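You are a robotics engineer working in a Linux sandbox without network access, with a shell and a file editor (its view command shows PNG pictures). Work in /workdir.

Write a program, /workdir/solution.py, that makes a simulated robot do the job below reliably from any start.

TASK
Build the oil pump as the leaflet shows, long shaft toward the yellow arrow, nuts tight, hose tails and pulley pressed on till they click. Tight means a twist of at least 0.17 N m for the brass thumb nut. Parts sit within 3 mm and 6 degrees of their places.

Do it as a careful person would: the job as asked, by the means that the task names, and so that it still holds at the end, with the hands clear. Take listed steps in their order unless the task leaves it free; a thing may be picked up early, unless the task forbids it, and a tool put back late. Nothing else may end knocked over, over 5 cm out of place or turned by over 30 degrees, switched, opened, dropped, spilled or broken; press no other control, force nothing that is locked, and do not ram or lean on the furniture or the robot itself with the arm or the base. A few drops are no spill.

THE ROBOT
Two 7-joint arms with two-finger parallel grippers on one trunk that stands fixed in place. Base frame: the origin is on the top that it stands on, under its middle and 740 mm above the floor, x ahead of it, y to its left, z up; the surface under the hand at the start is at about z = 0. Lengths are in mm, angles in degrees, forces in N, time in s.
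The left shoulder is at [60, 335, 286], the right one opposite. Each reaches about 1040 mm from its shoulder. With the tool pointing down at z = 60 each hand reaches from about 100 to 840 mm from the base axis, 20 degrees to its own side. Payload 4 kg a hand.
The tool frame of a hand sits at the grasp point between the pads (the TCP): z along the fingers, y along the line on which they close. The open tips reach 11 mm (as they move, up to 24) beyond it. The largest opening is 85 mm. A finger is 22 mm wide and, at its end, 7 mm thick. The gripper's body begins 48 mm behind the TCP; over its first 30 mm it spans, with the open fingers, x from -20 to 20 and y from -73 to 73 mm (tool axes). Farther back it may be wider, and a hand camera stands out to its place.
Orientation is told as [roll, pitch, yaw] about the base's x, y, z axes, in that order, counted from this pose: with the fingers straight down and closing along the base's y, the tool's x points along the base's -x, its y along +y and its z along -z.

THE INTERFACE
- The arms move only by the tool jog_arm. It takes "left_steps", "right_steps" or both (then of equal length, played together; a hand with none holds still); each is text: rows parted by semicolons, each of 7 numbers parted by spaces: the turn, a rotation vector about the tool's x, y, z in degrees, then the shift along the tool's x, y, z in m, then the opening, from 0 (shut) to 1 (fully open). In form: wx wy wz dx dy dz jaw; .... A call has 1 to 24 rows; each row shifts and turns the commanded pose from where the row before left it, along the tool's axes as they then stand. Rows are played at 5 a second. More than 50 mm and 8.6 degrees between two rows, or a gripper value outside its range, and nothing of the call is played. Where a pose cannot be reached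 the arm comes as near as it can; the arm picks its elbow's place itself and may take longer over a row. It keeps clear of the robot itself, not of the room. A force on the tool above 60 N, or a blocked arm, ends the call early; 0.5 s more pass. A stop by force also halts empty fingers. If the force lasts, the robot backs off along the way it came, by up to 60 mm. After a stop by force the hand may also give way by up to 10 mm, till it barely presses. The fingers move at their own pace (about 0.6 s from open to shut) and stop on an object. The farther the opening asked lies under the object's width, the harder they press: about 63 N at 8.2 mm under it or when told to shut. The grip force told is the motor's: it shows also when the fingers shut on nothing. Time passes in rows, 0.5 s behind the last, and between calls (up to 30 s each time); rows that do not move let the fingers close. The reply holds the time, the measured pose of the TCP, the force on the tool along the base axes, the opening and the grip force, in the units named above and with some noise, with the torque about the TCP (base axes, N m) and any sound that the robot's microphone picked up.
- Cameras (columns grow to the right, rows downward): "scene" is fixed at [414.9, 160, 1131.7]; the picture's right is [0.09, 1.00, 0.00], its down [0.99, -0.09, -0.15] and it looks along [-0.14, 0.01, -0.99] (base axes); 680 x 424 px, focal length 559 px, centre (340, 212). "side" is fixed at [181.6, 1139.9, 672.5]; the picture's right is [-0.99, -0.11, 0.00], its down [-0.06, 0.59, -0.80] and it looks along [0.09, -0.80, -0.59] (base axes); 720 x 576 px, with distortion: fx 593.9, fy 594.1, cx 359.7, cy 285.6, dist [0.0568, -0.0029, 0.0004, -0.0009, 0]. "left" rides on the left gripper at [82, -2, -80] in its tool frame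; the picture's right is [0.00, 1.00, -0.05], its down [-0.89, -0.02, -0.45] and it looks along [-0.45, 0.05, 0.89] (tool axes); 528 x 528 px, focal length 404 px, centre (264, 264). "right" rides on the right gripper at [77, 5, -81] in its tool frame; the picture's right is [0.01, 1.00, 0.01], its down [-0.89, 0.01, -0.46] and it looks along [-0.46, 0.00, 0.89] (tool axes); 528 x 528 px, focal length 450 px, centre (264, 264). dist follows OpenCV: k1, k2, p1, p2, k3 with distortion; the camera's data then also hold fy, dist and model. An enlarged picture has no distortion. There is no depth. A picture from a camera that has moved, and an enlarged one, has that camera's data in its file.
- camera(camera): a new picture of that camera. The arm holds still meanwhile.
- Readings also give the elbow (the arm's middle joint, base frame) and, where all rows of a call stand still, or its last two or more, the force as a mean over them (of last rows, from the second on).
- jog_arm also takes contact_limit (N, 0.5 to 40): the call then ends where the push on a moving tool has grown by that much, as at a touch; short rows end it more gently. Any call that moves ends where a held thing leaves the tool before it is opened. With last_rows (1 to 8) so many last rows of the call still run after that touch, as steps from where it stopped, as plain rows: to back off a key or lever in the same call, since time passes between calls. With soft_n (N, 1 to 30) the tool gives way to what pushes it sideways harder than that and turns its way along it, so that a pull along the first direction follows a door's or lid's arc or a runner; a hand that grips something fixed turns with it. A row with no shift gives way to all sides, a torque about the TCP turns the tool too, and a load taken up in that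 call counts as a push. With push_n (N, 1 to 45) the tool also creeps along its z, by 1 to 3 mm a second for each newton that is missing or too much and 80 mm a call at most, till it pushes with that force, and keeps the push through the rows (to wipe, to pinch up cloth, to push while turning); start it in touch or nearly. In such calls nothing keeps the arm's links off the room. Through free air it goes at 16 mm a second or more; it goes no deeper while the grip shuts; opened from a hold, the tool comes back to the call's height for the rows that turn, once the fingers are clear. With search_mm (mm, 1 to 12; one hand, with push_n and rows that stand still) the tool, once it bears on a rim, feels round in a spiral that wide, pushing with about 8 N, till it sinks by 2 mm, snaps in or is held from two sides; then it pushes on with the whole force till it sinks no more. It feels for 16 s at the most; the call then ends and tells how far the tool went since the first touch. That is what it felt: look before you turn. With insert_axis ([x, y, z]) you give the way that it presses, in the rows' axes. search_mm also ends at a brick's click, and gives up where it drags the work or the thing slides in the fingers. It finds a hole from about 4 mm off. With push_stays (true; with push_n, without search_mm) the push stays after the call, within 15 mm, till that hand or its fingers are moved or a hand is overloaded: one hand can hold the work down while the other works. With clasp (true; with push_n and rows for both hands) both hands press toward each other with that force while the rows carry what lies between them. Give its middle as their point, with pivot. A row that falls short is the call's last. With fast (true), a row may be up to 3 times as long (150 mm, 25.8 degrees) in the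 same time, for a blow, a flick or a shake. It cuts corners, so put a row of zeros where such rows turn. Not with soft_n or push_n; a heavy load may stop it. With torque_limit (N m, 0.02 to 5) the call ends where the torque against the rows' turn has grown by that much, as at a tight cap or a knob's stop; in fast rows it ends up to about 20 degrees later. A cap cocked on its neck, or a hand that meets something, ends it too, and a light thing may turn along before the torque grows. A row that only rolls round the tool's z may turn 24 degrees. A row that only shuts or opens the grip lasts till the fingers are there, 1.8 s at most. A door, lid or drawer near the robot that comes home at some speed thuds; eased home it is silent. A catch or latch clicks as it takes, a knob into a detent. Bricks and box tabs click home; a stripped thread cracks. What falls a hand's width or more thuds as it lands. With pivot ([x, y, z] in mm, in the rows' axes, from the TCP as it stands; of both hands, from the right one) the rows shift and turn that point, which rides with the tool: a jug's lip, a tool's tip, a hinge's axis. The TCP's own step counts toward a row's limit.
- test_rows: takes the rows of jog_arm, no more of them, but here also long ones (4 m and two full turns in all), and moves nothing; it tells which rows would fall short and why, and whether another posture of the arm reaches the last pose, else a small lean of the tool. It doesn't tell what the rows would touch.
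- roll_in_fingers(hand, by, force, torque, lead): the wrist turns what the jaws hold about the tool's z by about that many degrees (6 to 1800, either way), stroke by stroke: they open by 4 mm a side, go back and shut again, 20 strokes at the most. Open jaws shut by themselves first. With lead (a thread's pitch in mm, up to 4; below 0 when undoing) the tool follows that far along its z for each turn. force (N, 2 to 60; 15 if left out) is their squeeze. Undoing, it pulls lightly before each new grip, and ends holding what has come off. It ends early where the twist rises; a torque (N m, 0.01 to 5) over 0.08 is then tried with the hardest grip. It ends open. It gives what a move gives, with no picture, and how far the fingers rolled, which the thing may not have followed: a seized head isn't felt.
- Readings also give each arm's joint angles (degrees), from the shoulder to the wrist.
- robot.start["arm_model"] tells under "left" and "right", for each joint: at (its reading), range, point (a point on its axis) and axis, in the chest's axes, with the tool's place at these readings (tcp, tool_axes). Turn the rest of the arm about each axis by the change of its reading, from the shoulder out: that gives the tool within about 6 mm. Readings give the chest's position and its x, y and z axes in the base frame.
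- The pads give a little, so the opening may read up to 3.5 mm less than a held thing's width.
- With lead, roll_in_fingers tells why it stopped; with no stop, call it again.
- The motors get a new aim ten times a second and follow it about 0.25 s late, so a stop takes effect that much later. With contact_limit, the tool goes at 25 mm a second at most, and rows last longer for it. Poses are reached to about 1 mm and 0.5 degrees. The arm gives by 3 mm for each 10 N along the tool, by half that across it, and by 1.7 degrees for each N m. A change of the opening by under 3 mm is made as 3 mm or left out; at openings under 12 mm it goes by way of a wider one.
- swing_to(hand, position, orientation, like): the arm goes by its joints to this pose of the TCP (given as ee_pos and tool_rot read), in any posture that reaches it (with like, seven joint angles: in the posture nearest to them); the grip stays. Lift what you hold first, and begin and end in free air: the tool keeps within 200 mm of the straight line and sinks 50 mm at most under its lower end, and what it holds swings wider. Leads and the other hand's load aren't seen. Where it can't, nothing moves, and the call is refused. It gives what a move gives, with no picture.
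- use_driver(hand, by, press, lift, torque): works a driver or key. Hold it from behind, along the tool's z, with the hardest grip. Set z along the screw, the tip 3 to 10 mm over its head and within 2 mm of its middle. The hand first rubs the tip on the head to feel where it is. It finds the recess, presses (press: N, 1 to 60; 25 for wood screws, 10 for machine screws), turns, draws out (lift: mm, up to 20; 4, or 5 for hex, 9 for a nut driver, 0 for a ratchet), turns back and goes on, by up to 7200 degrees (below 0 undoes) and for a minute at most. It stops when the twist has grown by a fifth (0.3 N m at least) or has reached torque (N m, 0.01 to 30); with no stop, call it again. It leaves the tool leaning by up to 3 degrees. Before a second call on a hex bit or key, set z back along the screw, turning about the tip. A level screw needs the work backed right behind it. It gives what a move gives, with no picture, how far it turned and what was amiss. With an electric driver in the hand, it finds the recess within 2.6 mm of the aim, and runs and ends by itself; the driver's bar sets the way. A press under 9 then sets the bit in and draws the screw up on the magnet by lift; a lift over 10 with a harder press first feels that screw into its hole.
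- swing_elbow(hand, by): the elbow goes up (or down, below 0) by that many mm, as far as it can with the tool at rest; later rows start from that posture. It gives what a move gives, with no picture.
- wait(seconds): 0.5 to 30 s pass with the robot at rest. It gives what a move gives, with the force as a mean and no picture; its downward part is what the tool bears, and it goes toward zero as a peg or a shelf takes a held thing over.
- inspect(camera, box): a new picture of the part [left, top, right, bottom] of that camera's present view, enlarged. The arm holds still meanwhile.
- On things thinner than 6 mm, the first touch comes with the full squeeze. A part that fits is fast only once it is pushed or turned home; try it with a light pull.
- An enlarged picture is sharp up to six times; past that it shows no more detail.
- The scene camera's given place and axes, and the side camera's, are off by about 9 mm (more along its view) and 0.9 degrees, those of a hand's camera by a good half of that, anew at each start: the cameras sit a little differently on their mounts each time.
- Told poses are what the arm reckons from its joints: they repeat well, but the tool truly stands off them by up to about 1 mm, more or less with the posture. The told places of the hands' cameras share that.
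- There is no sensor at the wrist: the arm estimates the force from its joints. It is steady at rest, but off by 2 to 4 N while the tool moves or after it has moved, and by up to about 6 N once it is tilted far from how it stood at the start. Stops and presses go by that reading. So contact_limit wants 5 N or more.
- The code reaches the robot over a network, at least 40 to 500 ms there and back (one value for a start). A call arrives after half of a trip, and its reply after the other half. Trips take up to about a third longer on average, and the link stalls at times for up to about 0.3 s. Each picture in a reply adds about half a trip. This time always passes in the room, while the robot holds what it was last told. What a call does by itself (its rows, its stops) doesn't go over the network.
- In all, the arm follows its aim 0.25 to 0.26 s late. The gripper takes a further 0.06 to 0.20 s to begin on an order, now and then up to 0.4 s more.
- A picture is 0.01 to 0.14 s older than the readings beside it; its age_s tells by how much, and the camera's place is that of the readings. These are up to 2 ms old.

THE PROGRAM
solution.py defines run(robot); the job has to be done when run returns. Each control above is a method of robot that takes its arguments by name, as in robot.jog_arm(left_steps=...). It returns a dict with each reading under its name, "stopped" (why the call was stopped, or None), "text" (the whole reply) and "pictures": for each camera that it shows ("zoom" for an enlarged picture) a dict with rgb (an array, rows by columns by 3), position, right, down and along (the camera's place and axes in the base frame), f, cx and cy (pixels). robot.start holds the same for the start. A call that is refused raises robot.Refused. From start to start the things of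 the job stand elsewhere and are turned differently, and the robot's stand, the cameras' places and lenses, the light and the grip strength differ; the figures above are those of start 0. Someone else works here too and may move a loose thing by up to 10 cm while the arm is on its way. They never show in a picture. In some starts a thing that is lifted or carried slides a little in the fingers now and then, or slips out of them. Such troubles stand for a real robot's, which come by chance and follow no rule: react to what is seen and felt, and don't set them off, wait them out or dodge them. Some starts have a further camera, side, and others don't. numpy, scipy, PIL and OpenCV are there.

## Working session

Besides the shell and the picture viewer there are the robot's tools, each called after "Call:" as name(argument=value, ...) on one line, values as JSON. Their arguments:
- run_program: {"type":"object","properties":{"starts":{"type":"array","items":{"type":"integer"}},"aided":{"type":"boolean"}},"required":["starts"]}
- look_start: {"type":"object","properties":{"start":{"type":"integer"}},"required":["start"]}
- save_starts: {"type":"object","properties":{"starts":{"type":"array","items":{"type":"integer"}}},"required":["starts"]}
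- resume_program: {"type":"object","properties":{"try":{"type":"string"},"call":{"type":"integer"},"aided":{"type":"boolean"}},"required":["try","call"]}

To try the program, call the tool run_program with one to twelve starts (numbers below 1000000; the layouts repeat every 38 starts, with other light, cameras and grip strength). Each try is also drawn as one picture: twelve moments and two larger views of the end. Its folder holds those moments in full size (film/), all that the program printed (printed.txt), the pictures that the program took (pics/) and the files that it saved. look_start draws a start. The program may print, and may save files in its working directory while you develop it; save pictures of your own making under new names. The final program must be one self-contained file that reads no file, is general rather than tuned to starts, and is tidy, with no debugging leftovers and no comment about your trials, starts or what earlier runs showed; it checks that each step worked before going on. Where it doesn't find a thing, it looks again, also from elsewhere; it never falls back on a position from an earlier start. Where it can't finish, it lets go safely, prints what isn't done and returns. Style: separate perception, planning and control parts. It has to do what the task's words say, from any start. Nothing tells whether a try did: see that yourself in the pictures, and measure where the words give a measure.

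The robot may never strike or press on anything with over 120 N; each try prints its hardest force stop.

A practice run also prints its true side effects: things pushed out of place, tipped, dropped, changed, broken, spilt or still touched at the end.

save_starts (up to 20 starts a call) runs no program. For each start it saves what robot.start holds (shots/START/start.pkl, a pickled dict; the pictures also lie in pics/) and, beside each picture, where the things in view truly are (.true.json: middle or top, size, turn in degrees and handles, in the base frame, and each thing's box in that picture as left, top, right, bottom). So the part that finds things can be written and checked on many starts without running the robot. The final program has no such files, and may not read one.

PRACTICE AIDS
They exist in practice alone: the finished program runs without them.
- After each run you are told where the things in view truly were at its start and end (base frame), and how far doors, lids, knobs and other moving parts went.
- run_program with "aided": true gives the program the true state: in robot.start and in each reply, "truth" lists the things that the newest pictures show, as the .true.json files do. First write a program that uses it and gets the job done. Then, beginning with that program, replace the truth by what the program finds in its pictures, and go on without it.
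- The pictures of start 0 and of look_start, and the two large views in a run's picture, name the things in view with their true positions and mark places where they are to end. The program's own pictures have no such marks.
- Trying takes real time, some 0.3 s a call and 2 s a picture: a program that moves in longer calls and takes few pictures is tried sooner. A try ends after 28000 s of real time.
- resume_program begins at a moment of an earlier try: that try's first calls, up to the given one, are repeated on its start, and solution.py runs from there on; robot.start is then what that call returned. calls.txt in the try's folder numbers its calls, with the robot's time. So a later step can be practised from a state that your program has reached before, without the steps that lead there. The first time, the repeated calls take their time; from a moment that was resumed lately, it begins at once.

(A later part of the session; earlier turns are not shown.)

View /workdir/v/a.png

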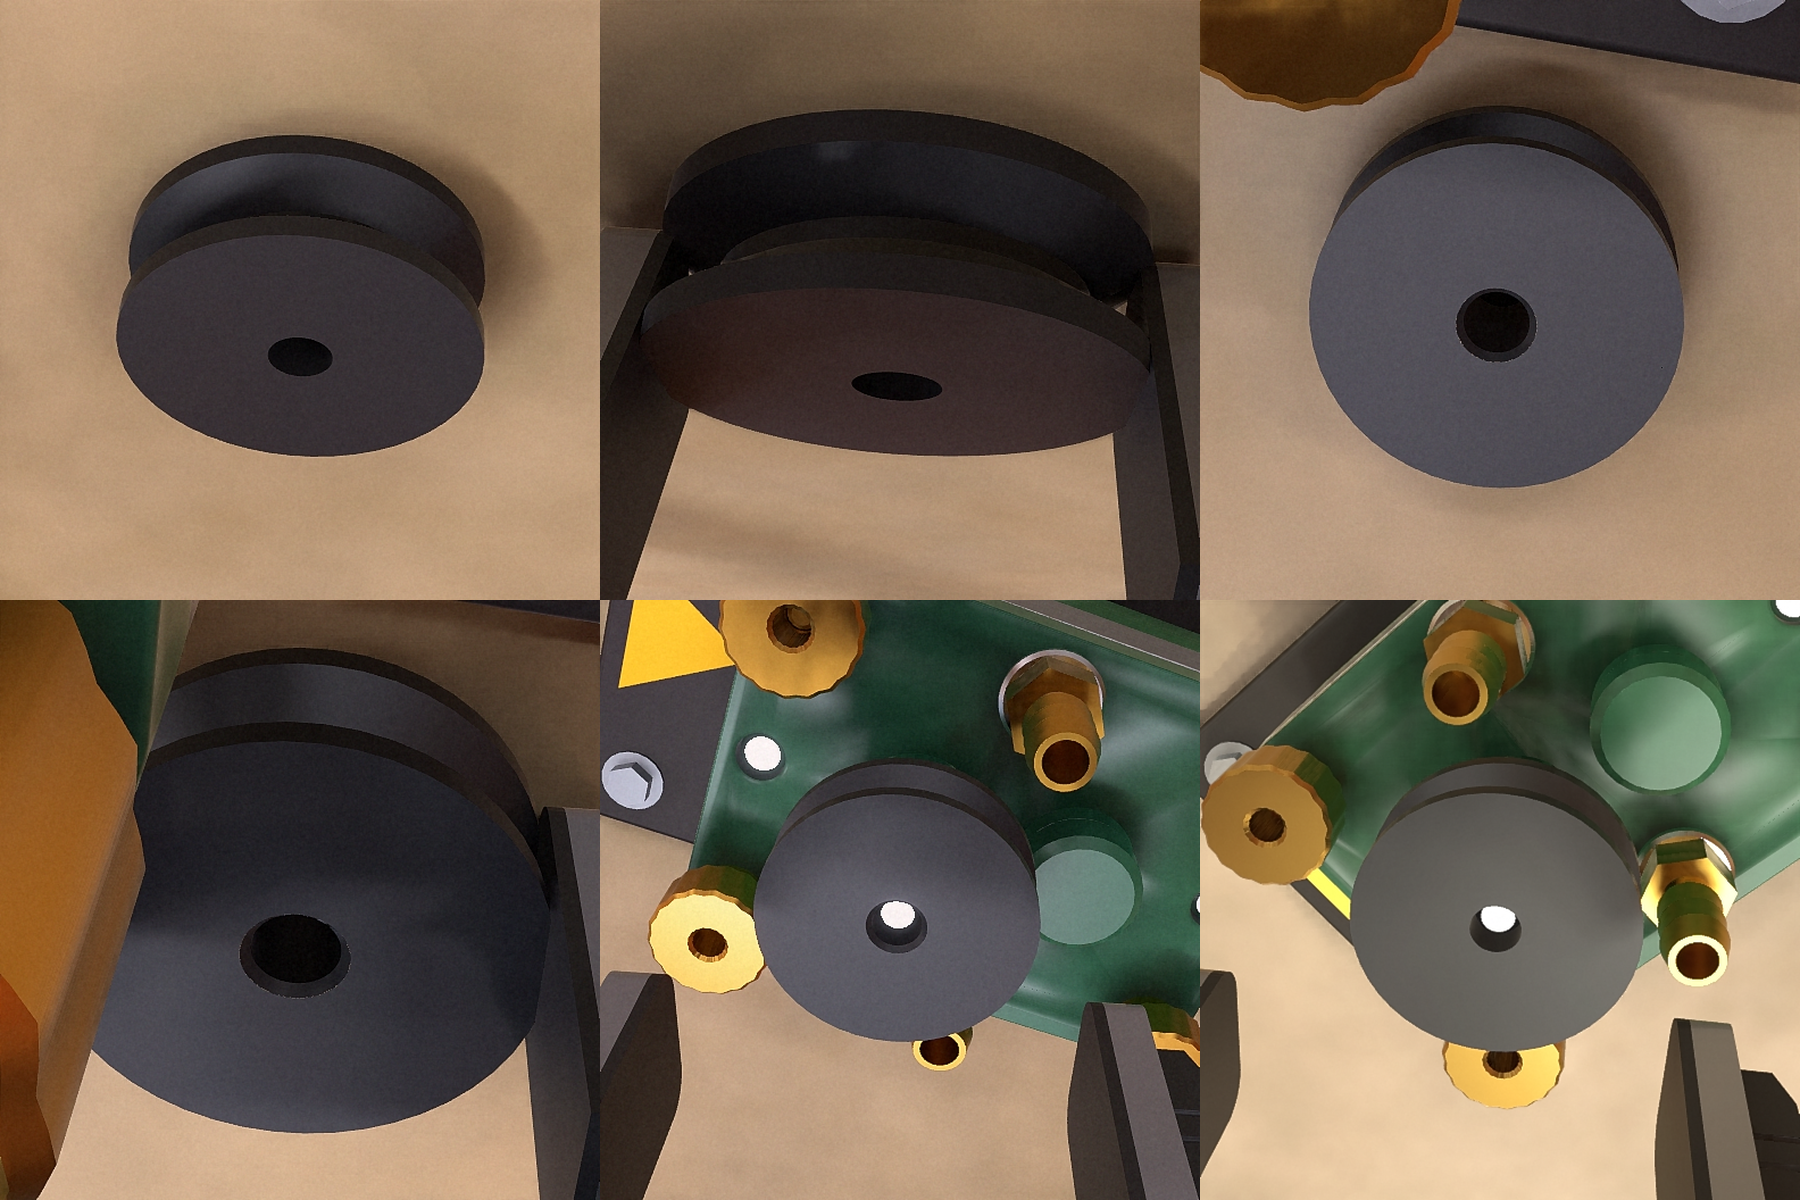

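```bash
cd /workdir; cat src/50_plan.py
```

```text
class Scene:
    """What is known of the bench: the pump as built so far, the loose parts and the rest."""

    def __init__(self, pump, shoulders):
        self.pump = pump
        self.mast = mast()
        self.fixed = self.mast + [column(shoulder) for shoulder in shoulders]
        self.relief = Relief(pump.middle)
        self.loose = []
        self.upset = set()    # kinds of which one may have fallen over
        self.doubts = []      # places where a part was expected and not got
        self.fitted = {}      # (kind, place): pose in the pump's nominal frame

    @property
    def bench(self):
        return self.pump.world((0, 0, -BASE_HEIGHT))[2]

    def anchor(self, frame):
        """Puts the pump at this pose, and what lies on the bench at the height that goes with it."""
        for body in self.loose:
            body.pose = shifted(body.pose, Z * (frame[2, 3] - self.pump.pose[2, 3]))
        self.pump = self.pump.at(frame)

    def bodies(self, but=None):
        return [body for body in [self.pump] + self.fixed + self.loose if body is not but]

    def seat(self, kind, place, height=None, yaw=0.0):
        """A part at its place in the pump, seated or with its underside at another nominal height."""
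        height = PARTS[kind].home if height is None else height
        rotation = self.pump.pose[:3, :3] @ turn(Z * yaw)
        return Body(kind, pose(self.pump.world((*place, height)), rotation), self.pump.scale)

    def built(self):
        return [self.seat(kind, place, yaw=heading(frame[:, 0])) for (kind, place), frame in self.fitted.items()]

    def lacks(self, kind):
        """How many things of a kind are still about on the bench."""
        return 1 if kind == "block" else sum((kind, place) not in self.fitted for place in PARTS[kind].places)

    def any_upset(self, kinds):
        return not self.upset.isdisjoint(kinds)

    def doubted(self, body):
        return sum(np.linalg.norm(body.middle - place) < 15 for place in self.doubts)

    def knows_all(self, kind):
        return sum(body.kind == kind and self.doubted(body) < 2 for body in self.loose) >= self.lacks(kind)

    def ground_along(self, view, pixel):
        """Where a small thing seen at this pixel rests: on the pump, another large thing or the bench."""
        carriers = [self.pump] + [body for body in self.loose if body.reach > 60]
        for height in (COVER_TOP + BASE_HEIGHT, CASE_TOP + BASE_HEIGHT, BASE_HEIGHT,
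                       CASE_TOP, BLOCK_HEIGHT, COVER_TOP - CASE_TOP, PLATE_HEIGHT):
            z = self.bench + height * self.pump.scale
            probes = view.at_height(pixel, z + 10) - np.outer((11, 8.5), Z)
            if any(under < 0 < over for under, over in (body.distance(probes) for body in carriers)):
                return view.at_height(pixel, z)
        return view.at_height(pixel, self.bench)

    def yaw_of(self, body):
        return heading(body.pose[:, 0]) - heading(self.pump.pose[:, 0])

    def build_in(self, kind, place, body):
        self.fitted[kind, place] = pose((*place, PARTS[kind].home), turn(Z * self.yaw_of(body)))
        shape = base_shape()
        for (name, _), frame in self.fitted.items():
            shape.include(SHAPES[name], frame)
        self.pump = Body("base", self.pump.pose, self.pump.scale, shape=shape)

    def clearance(self, tool, opening, but=None, enough=12.0):
        """The room round the hand at this pose, up to `enough`."""
        hand = gripper(tool, opening)
        points = hand.world(hand.shape.surface)
        spare = np.where(hand.shape.surface[:, 2] < -40, 0, enough + 2)
        room = min(enough, (points[:, 2] - self.bench + spare).min())
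        for body in self.bodies(but):
            if room > 0 and hand.distance(body.middle[None])[0] < body.reach + room:
                room = min(room, hand.clearance(body))
        return room

    def room(self, points):
        """Each point's distance from the leaflet, the mast, the walls and the like."""
        foot, pole = (body.distance(points) for body in self.mast)
        return np.min([self.relief.room(points - Z * self.bench), foot + 25, pole], 0)

    def crowding(self, kinematics, joints, berth=15):
        """By how many mm an arm in this posture lacks room."""
        centres, radii = kinematics.spheres(joints)
        lack = radii + berth - self.room(centres)
        return max(0.0, lack[UPPER_ARM:].max(), lack[COLUMN:UPPER_ARM].max() / 4)


def arm_gap(spheres, other_spheres):
    (centres, radii), (other_centres, other_radii) = spheres, other_spheres
    return (np.linalg.norm(centres[:, None] - other_centres, axis=-1) - radii[:, None] - other_radii).min()


@dataclass
class Route:
    goal: np.ndarray
    height: float
    tuck: float
    spheres: tuple            # what the arm sweeps on the way
    crowding: float           # the most that it meets there
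    cost: float


def plan_route(scene, arm, goal, lowest):
    """The lowest route to a goal that passes over the parts and keeps clear of what is tall."""
    kinematics, load = arm.kinematics, arm.load.body.skin[::5] if arm.load else np.zeros((1, 3))
    carried = np.vstack([gripper(pose(), arm.jaw).skin, load])
    path = transit(kinematics, arm.joints, arm.pose, goal, lowest)
    hang = max(-(carried @ tool[2, :3]).min() for tool in path)
    lowest = max(lowest, max(body.skin[:, 2].max() for body in [scene.pump] + scene.loose) + 15 + hang)
    chosen = None
    for rise, tuck in itertools.product(range(0, 301, 75), (0.0, 0.5, 0.9)):
        cost = rise / 15 + 8 * tuck
        if chosen is None or cost < chosen.cost and (rise == 0 or lowest + rise < 480):
            path = transit(kinematics, arm.joints, arm.pose, goal, lowest + rise, tuck)
            postures = [kinematics.posture(tool) for tool in path]
            lacks = np.array([(scene.crowding(kinematics, joints), 170 - kinematics.trespass(tool),
                               25 - scene.room(apply(tool, load)).min(), 8 * kinematics.overbend(joints))
                              for tool, joints in zip(path, postures)])
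            cost += (np.maximum(lacks, 0) ** 2).sum() / 60
            if chosen is None or cost < chosen.cost:
                chosen = Route(goal, lowest + rise, tuck, swept_spheres(kinematics, postures), lacks[:, 0].max(), cost)
    return chosen


def swept_spheres(kinematics, postures):
    spheres = [kinematics.spheres(joints) for joints in postures]
    return (np.vstack([centres[COLUMN:] for centres, _ in spheres]),
            np.concatenate([radii[COLUMN:] for _, radii in spheres]))


def best_route(scene, arm, options, lowest):
    """(cost, route) to the best of some (cost, tool pose), cheapest first.  A crowded way there adds to the cost."""
    chosen, allowed = (np.inf, None), max(25.0, scene.crowding(arm.kinematics, arm.joints) + 5)
    for cost, tool in itertools.islice(options, 10):
        if cost >= chosen[0]:
            break
        route = plan_route(scene, arm, tool, lowest)
        chosen = min(chosen, (cost + max(0.0, route.crowding - allowed) ** 2 / 4, route), key=rating)
    return chosen


def plan_parking(scene, arm, busy):
    """A route for an idle arm to a place that is clear of the room, of the pump and of the spheres `busy`."""
    kinematics = arm.kinematics

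    def option(azimuth, radius, spin):
        place = kinematics.shoulder * (1, 1, 0) + level(azimuth) * radius + Z * 370
        tool = pose(place, turn(Z * (azimuth + 180 + spin)) @ TOOL_DOWN)
        joints = kinematics.posture(tool)
        room = arm_gap(swept_spheres(kinematics, [joints]), busy)
        away = np.linalg.norm((place - scene.pump.middle)[:2])
        return (scene.crowding(kinematics, joints, 35) ** 2 + 6 * max(0.0, 60 - room) - 0.15 * min(room, 250)
                - 0.05 * min(away, 400) - 0.03 * min(kinematics.trespass(tool), 800)
                + abs(joints - arm.joints).max() / 15, tool)

    options = [min((option(azimuth, radius, spin) for radius in (230, 300, 380) for spin in (-80, 0, 80)), key=rating)
               for azimuth in np.arange(-60, 136, 15) * np.sign(kinematics.shoulder[1])]
    return best_route(scene, arm, sorted(options, key=rating), scene.bench + 225)[1]


def plan_vantage(scene, arm, target, distance, points, weights):
    """(cost, route) to the arm's best place for seeing weighted points round a target."""
    options = []
    for lean, yaw in itertools.product(leans(20, 38), range(0, 360, 30)):
        rotation = lean @ turn(Z * yaw) @ TOOL_DOWN
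        lens = arm.lens.seen_from(pose(target - distance * rotation[:, 2], rotation @ turn(X * -6)))
        tool = lens.pose @ inverse(arm.mount)
        joints = arm.kinematics.posture(tool)
        crowding = scene.crowding(arm.kinematics, joints)
        if arm.kinematics.margin(joints) >= 3 and tool[2, 3] >= scene.bench + 150 and crowding < 15:
            seen = (weights * unit(lens.eye - points)[:, 2] ** 2) @ lens.shows(lens.project(points), 35)
            options.append((arm.reluctance(tool) + angle_between(tool[:3, 2], -Z) / 20 + 3 * crowding
                            + trespass_cost(arm.kinematics, tool) - 100 * seen / weights.sum(), tool))
    roomy = ((cost, tool) for cost, tool in sorted(options, key=rating) if scene.clearance(tool, WIDEST, None, 40) > 39)
    return best_route(scene, arm, roomy, scene.bench + LOOK_OUT)


def calibration_poses(scene, kinematics, apart):
    """Tool poses that show the pump's base from three sides, so many degrees apart."""
    centre = scene.pump.pose[:3, 3]
    azimuth, poses = heading(centre - kinematics.shoulder), []
    for spin, distance in ((-apart, 140), (0, 190), (apart, 140)):
        rotations = [turn(level(azimuth + 90) * lean) @ turn(Z * (azimuth + 180 + spin)) @ TOOL_DOWN
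                     for lean in range(-40, 41, 5)]
        poses.append(min((pose(centre - distance * rotation[:, 2], rotation) for rotation in rotations),
                         key=lambda tool: reach_cost(kinematics, tool)
                         + scene.crowding(kinematics, kinematics.posture(tool))))
    return poses


def plan_touch(scene, arm, points, opening, loose=None):
    """(cost, tool pose) of the arm's best way to lay its fingertips on one of some points of the pump or a part."""
    tip, options = fingertip(opening), []
    for point, spin, lean in itertools.product(points, range(0, 360, 30), range(-40, 41, 10)):
        rotation = turn(Z * (heading(point - arm.kinematics.shoulder) + spin)) @ TOOL_DOWN @ turn(Y * lean)
        corner = (-np.sign(rotation[2, 0].round(3)) * (PAD_HALF - PAD_CORNER), 0, tip - PAD_CORNER)
        tool = pose(point + PAD_CORNER * Z - rotation @ corner, rotation)
        options.append((reach_cost(arm.kinematics, tool) + arm.reluctance(tool) + abs(lean) / 2, tool))
    chosen = (np.inf, None)
    for cost, tool in sorted(options, key=rating):
        if cost + room_cost(9) >= chosen[0]:
            break
        room = scene.clearance(tool, opening, loose, 9) if loose else scene.clearance(shifted(tool, 8 * Z), opening) - 3
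        chosen = min(chosen, (cost + room_cost(room) + crowding_cost(scene, arm, tool), tool), key=rating)
    return chosen


def plan_drag(scene, body):
    """Points on top of a hemmed-in part, and the level step that takes the part farthest into the open."""
    around = np.vstack([circle(body.reach + extra, 0) for extra in (0, 10, 20, 30)]) + body.middle

    def hindrance(step):
        swept = np.vstack([body.skin + share * step + 3 * Z for share in (0.3, 1.0)])
        return 5e-4 * np.linalg.norm(body.middle + step - scene.pump.middle) + sum(
            np.mean(other.distance(around + step) < 0) - min(0.0, other.distance(swept).min()) / 20
            for other in scene.bodies(body))

    def top(offset):
        line = body.middle + offset + np.outer(np.arange(0, body.reach + 1, 0.5), Z)
        return line[np.argmax(body.distance(line) > 0)]

    step = min(18 * level(np.arange(0, 360, 15)), key=hindrance)
    tops = [top(share * step) for share in (0, 0.25, 0.5)]
    return [point for point in tops if point[2] > tops[0][2] - 1], step


def plan_stroke(scene, arm, tool):
    """How far back and how far forward the hand is free to roll about its own axis from this pose."""
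    kinematics, ends = arm.kinematics, []
    crowded = max(10.0, scene.crowding(kinematics, arm.joints) + 5)
    for way in (-10, 10):
        joints, angle = arm.joints, 0
        while abs(angle) < 300:
            rolled = tool @ pose(rotation=turn(Z * (angle + way)))
            joints, hand = kinematics.follow(joints, [rolled])[0], gripper(rolled, 33)
            if (kinematics.margin(joints) < min(-5.0, kinematics.margin(arm.joints) - 2) or abs(joints[2]) > 40
                    or scene.crowding(kinematics, joints) > crowded or min(map(hand.clearance, scene.fixed)) < 12):
                break
            angle += way
        ends.append(angle)
    return ends


def pad_reach(direction, tip):
    """How far a pad reaches from the TCP along a direction in the tool's frame."""
    return (PAD_HALF - PAD_CORNER) * abs(direction[0]) + (tip - PAD_CORNER) * direction[2] + PAD_CORNER


def pinch_pose(body, pinch, rotation, support, zone):
    """The tool pose with this rotation that gets most of the pads on the pinch, and how many mm that is.

    `zone` is the range of the pinch's distance from the pads' middle line, and its greatest depth from their tips.
    """
    tip, point = fingertip(pinch.width * body.scale), body.world(pinch.point)
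    x, depth = np.meshgrid(np.arange(zone[0], zone[1] + 0.1, 0.5), np.arange(2, zone[2], 0.25))
    spots = np.stack([x, 0 * x, tip - depth], -1)
    purchase = np.minimum(PAD_HALF - abs(x), depth) + 0.02 * (depth - abs(x))
    limits = [(-Z, point[2] - support - 1.2 - (pinch.width / 2 + 10) * abs(rotation[2, 1]))]
    inward = body.axis * np.sign(pinch.floor - pinch.point[2])
    beneath = angle_between(inward, rotation[:, 2]) - 90
    if beneath < 5 or pinch.shoulder:
        overhang = pinch.shoulder * np.tan(np.radians(np.clip(beneath, 0, 80)))
        limits.append((inward, (abs(pinch.point[2] - pinch.floor) - overhang) * body.scale))
    for direction, room in limits:
        direction = direction @ rotation
        purchase[pad_reach(direction, tip) - spots @ direction > room] = 0
    spot = np.unravel_index(purchase.argmax(), purchase.shape)
    return pose(point - rotation @ spots[spot], rotation), purchase[spot]


def pinch_poses(body, zone, dearest):
    """(tool pose, width, cost) of the ways to take a loose part, up to a surcharge."""
    support = body.skin[:, 2].min()
    for pinch in PARTS[body.kind].pinches:
        cants = (0, -5, 5, -10, 10)
        if pinch.across:
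            closings = [side * body.pose[:3, :3] @ pinch.across for side in (1, -1)]
        elif abs(body.axis[2]) > 0.98:
            closings, cants = unit(np.cross(body.axis, level(np.arange(0, 360, 15)))), (0,)
        else:
            closings = [side * unit(np.cross(body.axis, Z)) for side in (1, -1)]
        for closing, cant in itertools.product([closing for closing in closings if abs(closing[2]) < 0.6], cants):
            across = unit(np.cross(closing, -Z))
            upright = np.column_stack([across, closing, np.cross(across, closing)])
            lean = np.degrees(np.arctan2(-body.axis @ across, -body.axis @ upright[:, 2]))
            canted = turn(across if pinch.across else body.axis, cant) @ upright
            cost = pinch.surcharge + abs(cant) * (8 if pinch.across else 3)
            for tilt in np.arange(-60, 61, 15) + wrap(lean, 15):
                if abs(tilt) < pinch.most_tilt + 1 and cost <= dearest:
                    tool, purchase = pinch_pose(body, pinch, canted @ turn(Y * tilt), support, zone)
                    if purchase > 2.4:
                        yield tool, pinch.width * body.scale, cost + 3 * max(0.0, 6 - purchase)


def reach_cost(kinematics, tool):
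    """How awkward a tool pose, and the way down to it, is for an arm."""
    margin = min(kinematics.margin(kinematics.posture(shifted(tool, offset)))
                 for offset in (0 * Z, HOVER * Z, -HOVER * tool[:3, 2]))
    if margin < 0:
        return np.inf
    tilt = angle_between(tool[:3, 2], -Z)
    return (0.5 * max(0.0, 25 - margin) + tilt / 3 + tilt ** 2 / 150 + 6 * max(0.0, tilt - 61)
            + trespass_cost(kinematics, tool))


def trespass_cost(kinematics, tool):
    distance = kinematics.trespass(tool)
    return np.inf if distance < 150 else max(0.0, 300 - distance) / 10


def room_cost(room):
    return np.inf if room < 0.5 else 40 / room


def crowding_cost(scene, arm, tool):
    crowding = scene.crowding(arm.kinematics, arm.kinematics.posture(tool))
    return crowding / 3 + crowding ** 2 / 15


def nothing_more():
    return 0.0


def hovering(tool):
    return tool @ pose(-HOVER * Z)


@dataclass
class Grasp:
    cost: float
    arm: object = None
    body: Body = None
    tool: np.ndarray = None   # the tool's pose when it grips
    width: float = 0.0
    opening: float = WIDEST
    direct: bool = False      # whether it leads to the part's seat


def carried_over(tool, planned, seen):
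    """A tool pose on a part, moved to where the part is now seen; only a flange's turn about its axis counts."""
    rotation = seen.pose[:3, :3] @ planned.pose[:3, :3].T
    if PARTS[seen.kind].period < 180:
        rotation = turn_onto(planned.axis, seen.axis)
    return pose(seen.pose[:3, 3], rotation) @ shifted(tool, -planned.pose[:3, 3])


class GraspPlanner:
    """Chooses how to take one loose part, and where to put it: on its seat, or first elsewhere on the bench.

    A choice of goals is a function of the part and the tool's pose on it.  It gives pairs of
    the part at a goal and a function that tells the cost of what then remains to be done.
    """

    def __init__(self, scene, arms, moving, place):
        self.scene, self.arms, self.moving, self.place = scene, arms, moving, place
        self.part = PARTS[moving.kind]
        self.most_skew = 4 if self.part.fit == "thread" else 80      # of the fingers against the part's axis
        self._release_costs, self._onward_costs = {}, {}

    def seat_goals(self, body, tool):
        if angle_between(tool[:3, 2], -body.axis) > self.most_skew:
            return []
        if self.part.period >= 180:
            yaws = np.arange(0, 360, self.part.period)
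        else:
            yaws = np.arange(0, 360, 15) - heading(body.pose[:3, :3].T @ tool[:3, 1])
        return [(self.scene.seat(body.kind, self.place, self.part.release, yaw), nothing_more) for yaw in yaws]

    def bench_goals(self, body, tool):
        known = np.array(USUAL_TILTS[body.kind] + ODD_TILTS.get(body.kind, ()))
        now = known[abs(known - angle_between(self.moving.axis, Z)).argmin()]
        tilts = {*USUAL_TILTS[body.kind], now} | ({90} & set(known) if now == 180 else set())
        roll = 90 - heading(body.pose[:3, :3].T @ tool[:3, int(abs(body.axis @ tool[:3, 1]) < 0.7)])
        goals = []
        for spot, tilt, yaw, side in itertools.product(self.spots, tilts, range(0, 360, 30), (0, 180)):
            goal = body.at(pose(spot, turn(Z * yaw) @ turn(Y * tilt) @ turn(Z * (roll + side))))
            goal = resting(goal.at(shifted(goal.pose, spot - goal.middle)), self.scene.bench)
            key = (*spot, tilt, yaw if tilt % 180 else (yaw + roll + side) // 45 if self.part.period >= 180 else 0)
            goals.append((goal, functools.partial(self.onward_cost, goal, key)))
        return goals

    def upright_goals(self, body, tool):
        if angle_between(tool[:3, 2], -body.axis) > 70:
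            return []
        return [(resting(body.at(pose(body.middle, turn(Z * yaw))), self.scene.bench), nothing_more)
                for yaw in range(0, 360, 30)]

    def spots(self):
        """Free places on the bench: one handy for each arm, and two for both."""
        scene, relief, spots = self.scene, self.scene.relief, []
        room = depth_in(relief.bare)[relief.bare] * relief.CELL
        points = relief.grid.points(scene.bench)[relief.bare]
        for body in scene.bodies(self.moving):
            room = np.minimum(room, body.distance(points + 4 * Z))
        room -= self.moving.reach
        cost = np.where(room > 15, 2500 / np.clip(room, 15, 110), np.inf)
        for end in (self.moving.middle, scene.pump.middle):
            cost += np.linalg.norm(points - end, axis=1) / 60
        for arms in [[arm] for arm in self.arms] + [self.arms] * 2:
            stretch = [abs(np.linalg.norm((points - arm.kinematics.shoulder)[:, :2], axis=1) - 480) for arm in arms]
            choice = (cost + (np.max(stretch, axis=0) / 35) ** 2).argmin()
            if np.isfinite(cost[choice]):
                spots.append(points[choice])
                cost[np.linalg.norm(points - points[choice], axis=1) < 70] = np.inf
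        return spots

    def onward_cost(self, goal, key):
        """The cost of seating the part from a place on the bench, after standing it up there if need be.

        Where that cannot be done it is high, and more so for more tilt.
        """
        if key not in self._onward_costs:
            cost, tilt = self.grasp(goal, self.seat_goals).cost, angle_between(goal.axis, Z)
            if np.isinf(cost) and tilt > 10 and USUAL_TILTS[goal.kind] == (0,):
                cost = 120 + self.grasp(goal, self.upright_goals).cost
            self._onward_costs[key] = min(cost, 300 + 3 * tilt)
        return self._onward_costs[key]

    def release_cost(self, arm, tool, width):
        key = (arm.hand, *np.rint(tool[:3, 3] / 2), *np.rint(tool[:3, :3].ravel() * 20))
        if key not in self._release_costs:
            spin = arm.kinematics.posture(tool)[6] * arm.kinematics.signs[6]
            cost = reach_cost(arm.kinematics, tool) + arm.distrust(tool)
            cost += abs(spin + 60) / 12 if self.part.fit == "thread" else abs(spin) / 40
            if np.isfinite(cost):
                cost += room_cost(self.scene.clearance(shifted(tool, 4 * Z), width + 8, self.moving, 4.0))
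                cost += crowding_cost(self.scene, arm, tool)
            self._release_costs[key] = cost
        return self._release_costs[key]

    def destination(self, arm, body, tool, width, goals):
        """(cost, goal) of the best goal for a part held in this way."""
        hold, chosen = inverse(body.pose) @ tool, (np.inf, None)
        for goal, onward in goals(body, tool):
            cost = self.release_cost(arm, goal.pose @ hold, width)
            if cost < chosen[0]:
                chosen = min(chosen, (cost + onward(), goal), key=rating)
        return chosen

    def approach(self, tool, width):
        """(cost, opening) of the best way for the fingers to get round the part."""
        options = []
        for slack, dearer in ((7, 0), (4, 3), (2, 12)):
            opening = min(WIDEST, width + 2 * slack)
            swept = tool @ pose(Z * (fingertip(width) - fingertip(opening)))
            options.append((room_cost(self.scene.clearance(swept, opening, self.moving)) + dearer, opening))
            if options[0][0] < room_cost(6):
                break
        cost, opening = min(options)
        way_in = (self.scene.clearance(tool @ pose(-back * Z), opening, self.moving, 1.0) for back in (30, 60, HOVER))
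        return cost + 150 * (np.isfinite(cost) and min(way_in) < 0.5), opening

    def grasp(self, body, goals):
        """The best grasp that takes the part to one of the goals; its cost is infinite if there is none."""
        ways = [body]
        if self.part.reversible:
            ways = [way for way in (body, overturned(body, X)) if way.axis[2] > -0.3]
        chosen, at_present = Grasp(np.inf), body is self.moving
        dearest = 100 if at_present or goals == self.upright_goals else 0
        least = room_cost(4) if goals == self.seat_goals else 85 if body.kind == "hose tail" else 20
        for zone, dearer in (((-9, 9, 12), 0), ((-9, -6, 12), 12), ((6, 9, 12), 12), ((-9, 9, 3), 25)):
            if dearer and (chosen.cost < least + 50 or not at_present):
                break
            options = [Grasp(cost + dearer + reach_cost(arm.kinematics, tool) + arm.reluctance(tool),
                             arm, way, tool, width)
                       for way in ways for tool, width, cost in pinch_poses(way, zone, dearest) for arm in self.arms]
            for grasp in sorted(options, key=lambda option: option.cost):
                if grasp.cost + room_cost(12) + least >= chosen.cost:
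                    break
                if goals == self.seat_goals and angle_between(grasp.tool[:3, 2], -grasp.body.axis) > self.most_skew:
                    continue
                extra, grasp.opening = self.approach(grasp.tool, grasp.width)
                grasp.cost += extra + max(crowding_cost(self.scene, grasp.arm, tool)
                                          for tool in (grasp.tool, hovering(grasp.tool)))
                if grasp.cost + least < chosen.cost:
                    grasp.cost += self.destination(grasp.arm, grasp.body, grasp.tool, grasp.width, goals)[0]
                    chosen = min(chosen, grasp, key=lambda option: option.cost)
        chosen.direct = goals == self.seat_goals
        return chosen
```

```bash
cd /workdir; cat src/28_measure.py src/30_detect.py
```

```text
PADS = pose(17 * Z)           # their middle, in the tool's frame
HELD_REACHES = (2.5, 1.5, 0.8, 0.4, 0.25)


def refit(body, views, spread, reaches, others=(), about=None):
    """The body at the pose that suits the views; `spread` is its freedom in the frame `about`."""
    about = pose(body.middle) if about is None else about
    relative = inverse(about) @ body.pose

    def arrange(change):
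        moved = body.at(about @ nudge(change) @ relative)
        return [(moved, view) for view in views]

    found = arrange(fit_edges(arrange, spread, reaches, others))[0][0]
    shares, counts = np.array([edge_support(found, view, others) for view in views]).T
    found.score = float(shares @ counts / max(counts.sum(), 12))
    return found


def best(bodies):
    return max(bodies, key=lambda body: body.score)


def locate_base(view, rough, scales):
    """The pump's base in one view, from a pose that may be off by 30 mm and 12 degrees."""
    edges = EdgeField(view, rough.middle, 170, 0.6)
    guess = best(edges.slide(Body("base", rough.pose @ pose(rotation=turn(Z * yaw)), scale, shape=rough.shape), 30)
                 for yaw in range(-12, 13, 2) for scale in scales)
    return refit(guess, [view], (3, 3, 10, 1, 1, 2), (3, 2, 1.2, 0.8))


def locate_pads(view, pads):
    """The pads where they seem to be if the camera sat as told."""
    edges = EdgeField(view, pads.middle, 50, 2.5)
    sight = unit(pads.middle - view.eye)
    guesses = [edges.slide(pads.at(shifted(pads.pose, sight * depth)), 14) for depth in range(-20, 21, 4)]
    return refit(best(guesses), [view], (4, 4, 4, 0.5, 0.5, 0.5), (1.5, 1, 0.6, 0.3))


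def calibrate(views, rough, pads_view, pads, height_doubt):
    """The base, and how the hand's camera really sits, from views round the base and one of the pads."""
    sightings = [locate_base(view, rough, (0.9, 0.925, 0.95, 0.975, 1.0, 1.03)) for view in views]
    sightings.append(locate_pads(pads_view, pads))
    spread = np.r_[30, 30, height_doubt, 10, 0.04, 5, 5, 5, 0.5, 0.5, 0.5, np.full(3 * len(views), 0.15)]

    def arrange(values):
        base = Body("base", rough.pose @ pose(values[:3], turn(Z * values[3])), rough.scale + values[4])
        correction = nudge(values[5:11])
        pairs = [(base, view.seen_from(shifted(view.told @ correction, wobble)))
                 for view, wobble in zip(views, values[11:].reshape(-1, 3))]
        return pairs + [(pads, pads_view.seen_from(pads_view.told @ correction))]

    def misses(values):
        pixels = [view.project(body.world(seen.shape.edges[::20, :3]))
                  - raw.project(seen.world(seen.shape.edges[::20, :3]))
                  for (body, view), raw, seen in zip(arrange(values), views + [pads_view], sightings)
                  if seen.score > 0.4]
        return np.concatenate([miss.ravel() for miss in pixels] + [values / spread])

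    begin = least_squares(misses, 0 * spread, x_scale=spread, loss="soft_l1", max_nfev=60).x
    values = fit_edges(arrange, spread, (1, 0.7, 0.4, 0.3), begin=begin)
    base = arrange(values)[0][0]
    base.score = min(edge_support(*pair)[0] for pair in arrange(values))
    return base, nudge(values[5:11])


def resting(body, height):
    """The body raised or lowered until it touches a level support."""
    return body.at(shifted(body.pose, Z * (height - body.skin[:, 2].min())))


def overturned(body, axis):
    """The body turned by half a turn about one of its own axes, through its middle."""
    middle = pose(body.shape.middle * body.scale)
    return body.at(body.pose @ middle @ pose(rotation=turn(axis * 180)) @ inverse(middle))


def is_upright(body):
    return abs(body.axis[2]) > 0.999


def measure_loose(body, views, others, doubt=0.0):
    """A resting thing measured anew; it may be `doubt` mm from where it was thought to be."""
    if doubt:
        edges = EdgeField(views[-1], body.middle, body.reach + doubt + 4, 60 / (body.reach + 15))
        body = edges.slide(body, doubt, others)
    if body.kind == "block":
        body = refit(body, views, (6, 6, 0.1, 0.02, 0.02, 4), (12, 8, 6), others)
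    reaches = (4, 2.5, 1.5, 0.8, 0.4) if body.reach > 60 else (2, 1.2, 0.7, 0.4)
    if is_upright(body):
        return refit(body, views, (2, 2, 0.1, 0.02, 0.02, 4), reaches, others)
    about = pose(body.middle, turn_onto(Z, body.axis) @ turn(Z * heading(body.axis)))
    found = refit(body, views, (0.3, 2, 2, 4, 1, 5), reaches, others, about)
    slip = views[-1].at_height(views[-1].project(found.middle), body.middle[2]) - found.middle
    return found.at(shifted(found.pose, slip))


def measure_propped(flange, view):
    """A flange that has fallen onto something, from the place on the bench where it seems to lie."""
    edges, guesses = EdgeField(view, flange.middle, flange.reach + 55, 0.55), []
    for rise, lean, yaw in itertools.product((10, 35, 60), leans(12, 26), range(0, 180, 6)):
        middle = view.at_height(view.project(flange.middle), flange.middle[2] + rise)
        guess = flange.at(pose(middle, lean @ turn(Z * yaw)) @ shifted(flange.pose, -flange.middle))
        guesses.append(edges.slide(guess, 30))
    found = best(refit(guess, [view], (4, 4, 12, 6, 6, 4), (5, 3, 2, 1.2, 0.7))
                 for guess in sorted(guesses, key=lambda guess: -guess.score)[:20])
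    return best(refit(guess, [view], (2, 2, 4, 2, 2, 2), (1.2, 0.7)) for guess in (found, overturned(found, Z)))


def recognise(body, view, others):
    """What a close view shows in the place of a body seen from afar: that, or what is easily taken for it."""
    floor = body.skin[:, 2].min()
    guesses = [body]
    if body.kind in GEARS and is_upright(body):
        guesses = [resting(Body(kind, body.pose, body.scale), floor) for kind in GEARS]
    elif body.kind == "cover":
        guesses.append(overturned(body, Z))
    elif body.kind in ("nut", "hose tail") and is_upright(body):
        guesses.append(overturned(body, X))
    if body.kind == "hose tail":
        guesses += [resting(guess.at(guess.pose @ pose(rotation=turn(Z * 30))), floor) for guess in guesses]
    found = max((measure_loose(guess, [view], others, doubt) for guess in guesses for doubt in (0, 9)),
                key=lambda seen: seen.score + 0.04 * (seen.kind == body.kind))
    if found.score < 0.6 and (not is_upright(body) or PARTS[body.kind].period >= 180):
        found = best([found] + [measure_loose(body.at(spun(body.pose, body.middle, angle)), [view], others, 14)
                                for angle in range(-20, 21, 4)])
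    if body.kind == "dowel" and is_upright(body):
        top = found.middle + Z * (found.middle[2] - floor)
        unsunk = view.at_height(view.project(top), top[2] + BLOCK_SOCKET * body.scale) - top
        found = best([found, measure_loose(found.at(shifted(found.pose, unsunk)), [view], others)])
    propped = refit(found, [view], (3, 3, 3, 6, 6, 6), (2, 1.5, 1, 0.7, 0.4), others)
    distance, angle = np.linalg.norm(propped.middle - found.middle), angle_between(propped.axis, found.axis)
    if propped.score > found.score + 0.08 and (distance > 3 or angle > 4):
        return propped
    found.score = max(found.score, propped.score)
    return found


def measure_held(body, view, others, tool):
    """A part that has just been gripped measured anew: it can shift and turn between the pads."""
    return refit(body, [view], (2, 1, 2, 0.5, 3, 3), HELD_REACHES, others, tool @ PADS)


def measure_carried(body, view, others, tool):
    """A part in the fingers measured anew.  A slide is believed the less, the longer it is and the less downward."""
    pads = tool @ PADS

    def merit(guess):
        shift = guess.middle - body.middle
        return (guess.score - 0.05 - 0.012 * (np.linalg.norm(shift) + np.linalg.norm(shift[:2]))
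                - min(0.3, 0.012 * angle_between(guess.axis, body.axis)))

    sight = pose(body.middle, turn_onto(tool[:3, 2], body.middle - view.eye) @ tool[:3, :3])
    plumb = pose(pads[:3, 3], turn_onto(tool[:3, 2], -Z) @ tool[:3, :3])
    kept = refit(body, [view], (1, 1, 0.03, 0.5, 0.1, 0.5), (1.2, 0.7, 0.4, 0.25), others, sight)
    sunk = refit(body, [view], (0.03, 1, 2, 1, 3, 3), HELD_REACHES, others, plumb)
    slid = max(sunk, measure_held(body, view, others, tool), key=merit)
    for enough, steps in ((0.75, 1), (0.5, 12)):
        if max(kept.score, slid.score - 0.05) < enough:
            pitches = np.arange(-steps, steps + 1) * 240 / (body.reach + 10)
            moved = [body.at(pads @ nudge((x, 0, z, 0, pitch, 0)) @ inverse(pads) @ body.pose)
                     for x, z, pitch in itertools.product(range(-9, 10, 3), range(-12, 13, 2), pitches)]
            for guess in moved:
                guess.score = 2 * edge_support(guess, view, others, 1.0)[0]
            likeliest = sorted(moved, key=merit)[-7 - steps:]
            slid = max([slid] + [measure_held(guess, view, others, tool) for guess in likeliest], key=merit)
    strayed = np.linalg.norm((kept.middle - body.middle) @ tool[:3, ::2]) > 1
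    return slid if strayed or merit(slid) > kept.score else kept


def measure_askew(seat, view, others):
    """The part as it is seen if it has stuck, leaning, at the mouth of its seat."""
    part = PARTS[seat.kind]
    guesses = [seat.at(seat.pose @ pose((part.mouth - part.home - 4) * Z, lean)) for lean in leans(8, 16, 25, 35)]
    return best(refit(guess, [view], (1, 1, 2, 8, 8, 4), (5, 3, 2, 1.2, 0.7, 0.4), others, guess.pose)
                for guess in guesses)


def measure_seated(seat, view, others):
    """The part that is seen on its seat or on its way into it."""
    part = PARTS[seat.kind]
    spins = (0, 20, 40) if seat.kind == "hose tail" else (0,)
    options = []
    for rise, spin in itertools.product(np.arange(0, min(part.mouth - part.home, 25), 3.0), spins):
        guess = seat.at(seat.pose @ pose(rise * Z, turn(Z * spin)))
        found = refit(guess, [view], (0.15, 0.15, 2, 0.5, 0.5, 4), (2, 1.2, 0.7, 0.4), others, guess.pose)
        options.append((found.score - 0.05 * (rise > 0), found))
    if max(map(rating, options)) < 0.55:
        askew = measure_askew(seat, view, others)
        options.append((askew.score - 0.15 if askew.score > 0.55 else -1.0, askew))
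    return max(options, key=rating)[1]


def is_bronze(view, points):
    """Whether the view shows metal rather than green paint at most of these points."""
    red, green, _ = sample(view.rgb, view.project(points)[None])[0].astype(float).T
    return np.mean(red > green) > 0.6


def measure_pump(pump, view, others):
    """The pump measured anew: at its known height from above, at its known distance from the side."""
    sight = unit(pump.world((0, 0, COVER_TOP)) - view.eye)
    about = pose(pump.pose[:3, 3], turn_onto(Z, Z if sight[2] < -0.6 else sight * (1, 1, 0)))
    return refit(pump, [view], (1, 1, 0.1, 0.01, 0.01, 0.03), (2, 1.5, 0.9, 0.5, 0.3), others, about)


def materials(view, bare):
    """Masks of the materials, told by their colours against the bench round them."""
    logs = np.log(cv2.GaussianBlur(view.rgb.astype(np.float32), (0, 0), 1.3) + 10)
    weight = bare[::8, ::8].astype(np.float32)
    bench = cv2.GaussianBlur(logs[::8, ::8] * weight[..., None], (0, 0), 10) + 1e-3 * np.median(logs[bare], axis=0)
    bench /= cv2.GaussianBlur(weight, (0, 0), 10)[..., None] + 1e-3
    logs -= cv2.resize(bench, bare.shape[::-1])
    (red, blue), light = np.moveaxis(tint(logs), -1, 0), logs[..., 1]
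    masks = {"wood": (red > 0.03) & (red - blue < 0.3) & (light < -0.25),
             "green": red < -0.25,
             "black": (blue - red > 0.08) & (red > -0.3) & (light < -0.35),
             "steel": (blue - red > 0.07) & (red > -0.27) & (light > -0.6),
             "bright": (blue - red > 0.07) & (red > -0.27) & (light > -0.33),
             "brass": (red - blue > 0.35) | (blue < -0.15) & (red > -0.25)}
    return {name: mask & view.usable & ~bare for name, mask in masks.items()}


def expanses(mask, radius):
    """The parts of a mask that hold a disc of this radius."""
    return depth_in(depth_in(mask) <= radius) < 0.97 * radius


def lying_poses(kind, tilt):
    """The rotations in which a thing is tried at this tilt."""
    period = PARTS[kind].period if kind in PARTS else 180
    step, upright = 3 if SHAPES[kind].reach > 60 else 6, tilt % 180 == 0
    yaws = np.arange(0, (period or step) if upright else 360, step)
    rolls = (0, period / 2) if period and not upright else (0,)
    return [turn(Z * yaw) @ turn(Y * tilt) @ turn(Z * roll) for yaw in yaws for roll in rolls]


@dataclass(frozen=True)
class Family:
    """Things that look alike from afar."""
    kinds: tuple
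    material: str
    size: float               # of the patch of material that gives one away
    least_share: float        # of the material in that patch
    lookalikes: tuple         # other things of that colour


FAMILIES = (
    Family(("block",), "wood", 170, 0.2, ("robot", "base")),
    Family(("cover",), "green", 110, 0.3, ("base",)),
    Family(("case",), "steel", 130, 0.18, ("robot", "base")),
    Family(("pulley",), "black", 44, 0.25, ("robot", "base", "block", "cover")),
    Family(GEARS, "steel", 36, 0.15, ("robot", "bolts", "case", "cover")),
    Family(("nut", "hose tail", "bush"), "brass", 26, 0.15, ("arrow",)),
    Family(("dowel",), "bright", 9, 0.15,
           ("robot", "bolts", "case", "cover", "pulley", "long gear", "short gear", "nut", "hose tail", "bush")),
)


class Finder:
    """Finds the loose things in one view, and brings the scene up to date."""

    def __init__(self, view, bare, scene):
        self.view, self.bare, self.scene = view, bare, scene
        self.density = view.pixels_per_mm(view.at_height(view.centre, scene.bench))
        unknown = view.usable & ~bare & ~view.cover(scene.bodies(), 8)
        self.backdrop = expanses(unknown, 70 * self.density)      # the leaflet, the floor, a wall
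        self.masks = materials(view, bare)

    def update(self):
        view, scene = self.view, self.scene
        scene.loose = [body for body in scene.loose if not self.gone(body)]
        trim = [Body(kind, scene.pump.pose, scene.pump.scale) for kind in ("arrow", "bolts")]
        for family in FAMILIES:
            kinds = [kind for kind in family.kinds if scene.lacks(kind)]
            if kinds:
                known = [body for body in trim + scene.built() + scene.bodies() if body.kind in family.lookalikes]
                known += [body for body in scene.built() if body.kind in family.kinds]
                if family.size > 50 and scene.any_upset(kinds):
                    known.remove(scene.pump)
                mask = self.masks[family.material] & ~view.cover(known, 2.5)
                if family.material == "steel" or scene.any_upset(kinds):
                    mask &= ~self.backdrop
                for pixel in self.candidates(mask, self.ground(kinds, scene.bodies()), family):
                    self.explain(pixel, kinds, mask, family)

    def box(self, mask, size):
        """The mask's area in square mm within a square of this size round each pixel."""
        side = round(size * self.density) | 1
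        return cv2.boxFilter(mask.astype(np.float32), -1, (side, side), borderType=cv2.BORDER_CONSTANT) * size ** 2

    def ground(self, kinds, others):
        """How well each pixel does as a loose thing's surroundings.  What has fallen may lie against the backdrop."""
        ground = ((self.bare | self.view.cover(others, 8)) & self.view.usable).astype(np.float32)
        if self.scene.any_upset(kinds):
            ground[self.backdrop] = 0.6
        return ground

    def candidates(self, mask, ground, family):
        """Pixels in the middle of patches of the mask that have ground all round them."""
        view, size = self.view, family.size
        share = self.box(self.box(mask, size), size / 2) * 4 / size ** 4
        inner = self.box(view.usable, size + 24)
        surrounded = (self.box(ground, size + 70) - self.box(ground, size + 24)
                      > (0.35 if size > 50 else 0.55) * (self.box(view.usable, size + 70) - inner))
        side = round(size * self.density / 2) | 1
        highest = share == cv2.dilate(share, np.ones((side, side), np.uint8))
        share *= highest & surrounded & (inner > 0.55 * (size + 24) ** 2)
        for _ in range(14):
            _, top, _, pixel = cv2.minMaxLoc(share)
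            if top < family.least_share:
                break
            cv2.circle(share, pixel, int(0.8 * max(size, 20) * self.density), 0, -1)
            yield np.array(pixel, float)

    def shown(self, body):
        return self.view.shows(self.view.project(body.world(body.shape.surface))).mean()

    def gone(self, body):
        return (self.shown(body) > 0.5 and self.bare[self.view.cover([body])].mean() > 0.4
                and edge_support(body, self.view, tolerance=2.0)[0] < 0.4)

    def explain(self, pixel, kinds, mask, family):
        """Enters the thing that lies at a pixel, if any, in the scene."""
        view, scene = self.view, self.scene
        spot = view.at_height(pixel, scene.bench) if family.size > 50 else scene.ground_along(view, pixel)
        sight = np.linspace(view.at_height(pixel, scene.bench), view.at_height(pixel, spot[2] + 90), 25)
        known = [body for body in scene.loose if body.kind in family.kinds and body.distance(sight).min() < 3]
        others = [body for body in scene.bodies() if body not in known]
        reach = max(SHAPES[kind].reach for kind in kinds)
        near = view.around(pixel, 1.2 * reach * view.pixels_per_mm(spot))
        mask = mask & near & ~view.cover([body for body in others if body.kind in family.kinds], 1)
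        options, mirrors, shade = [], family.material in ("steel", "bright"), mask.astype(np.float32)

        def consider(guess, doubt, bonus):
            body = measure_loose(guess, [view], others, doubt)
            merit = self.merit(body, mask, mirrors, others)
            if merit:
                options.append((merit + bonus, body))

        for body in known:
            if body.kind in kinds:
                surplus = sum(other.kind == body.kind for other in scene.loose) > scene.lacks(body.kind)
                consider(body, 6, 0.05 + body.lead - 0.25 * surplus)
        leeway = 12 + reach / (2 if reach > 100 else 6)
        edges = EdgeField(view if mirrors else view.marked(mask), spot, 1.4 * reach + leeway,
                          1.1 if reach < 60 else 40 / reach)
        for tilts, bonus in ((USUAL_TILTS, 0.05), (ODD_TILTS, 0.0)):
            if tilts is ODD_TILTS and (kinds == ["dowel"] and "dowel" not in scene.upset
                                       or any(merit > 1.45 for merit, _ in options)):
                break
            for kind, tilt in [(kind, tilt) for kind in kinds for tilt in tilts.get(kind, ())]:
                guesses = [edges.slide(self.laid(kind, rotation, pixel, spot), leeway, others)
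                           for rotation in lying_poses(kind, tilt)]
                for guess in () if mirrors else guesses:
                    inside = guess.middle + (guess.skin - guess.middle) * (0.8 if reach > 60 else 1.0)
                    guess.score *= sample(shade, view.project(inside)[None]).mean() ** 2
                likeliest = best(guesses)
                consider(likeliest, 0, bonus)
                if 70 < tilt < 110:
                    consider(best(guess for guess in guesses if guess.axis @ likeliest.axis < -0.5), 0, bonus)
        if (family.size > 50 and scene.any_upset(kinds) and all(merit < 1.45 for merit, _ in options)
                and scene.relief.bench[scene.relief.grid.index(spot)]):
            consider(measure_propped(self.laid(kinds[0], np.eye(3), pixel, spot), view), 0, -0.05)
        if options:
            merit, found = max(options, key=rating)
            rivals = [rival for rival, body in options if body.kind != found.kind]
            found.lead = min(0.2, merit - max(rivals, default=0))
            if self.shown(found) > (0.6 if family.size > 50 else 0.8):
                scene.loose = [body for body in scene.loose if body not in known] + [found]

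    def laid(self, kind, rotation, pixel, spot):
        """A thing that rests at the spot's height and has its middle on the pixel's line of sight."""
        body = Body(kind, pose(spot, rotation), self.scene.pump.scale)
        in_block = kind == "dowel" and rotation[2, 2] > 0.99 and 12 < spot[2] - self.scene.bench < 24
        body = resting(body, spot[2] - BLOCK_SOCKET * body.scale * in_block)
        return body.at(shifted(body.pose, self.view.at_height(pixel, body.middle[2]) - body.middle))

    def merit(self, body, mask, mirrors, others):
        """How well a body explains the edges and a patch of its material; 0 if it is not to be believed."""
        view = self.view
        patch = view.cover([body]) & view.usable
        ring = view.cover([body], 22) & ~view.cover([body], 10) & view.usable
        if self.shown(body) < 0.3 or not ring.any():
            return 0.0
        filled, explained = mask[patch].mean(), mask[patch].sum() / max(mask.sum(), 1)
        ground = self.ground([body.kind], others)[ring].mean()
        least = np.clip(1.05 - filled * explained ** 0.5, 0.25, 0.6)
        if self.backdrop[ring].mean() > 0.1 and ground < 0.95:
            least = 0.49
        elif body.kind == "dowel":
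            least = 0.3 if is_upright(body) and body.pose[2, 3] > self.scene.bench + 3 else 0.42
        elif mirrors or body.kind == "cover":
            least = np.clip(least, 0.33, 0.42)
        if (body.score < least or filled < (0.4 if body.reach > 60 else 0.1) or explained < 0.5
                or self.bare[patch].mean() > 0.35 or ground < (0.72 if body.kind == "dowel" else 0.5)
                or min(other.distance(body.middle[None])[0] for other in others) < 0.5):
            return 0.0
        return body.score + explained * (1.0 if mirrors else filled)
```

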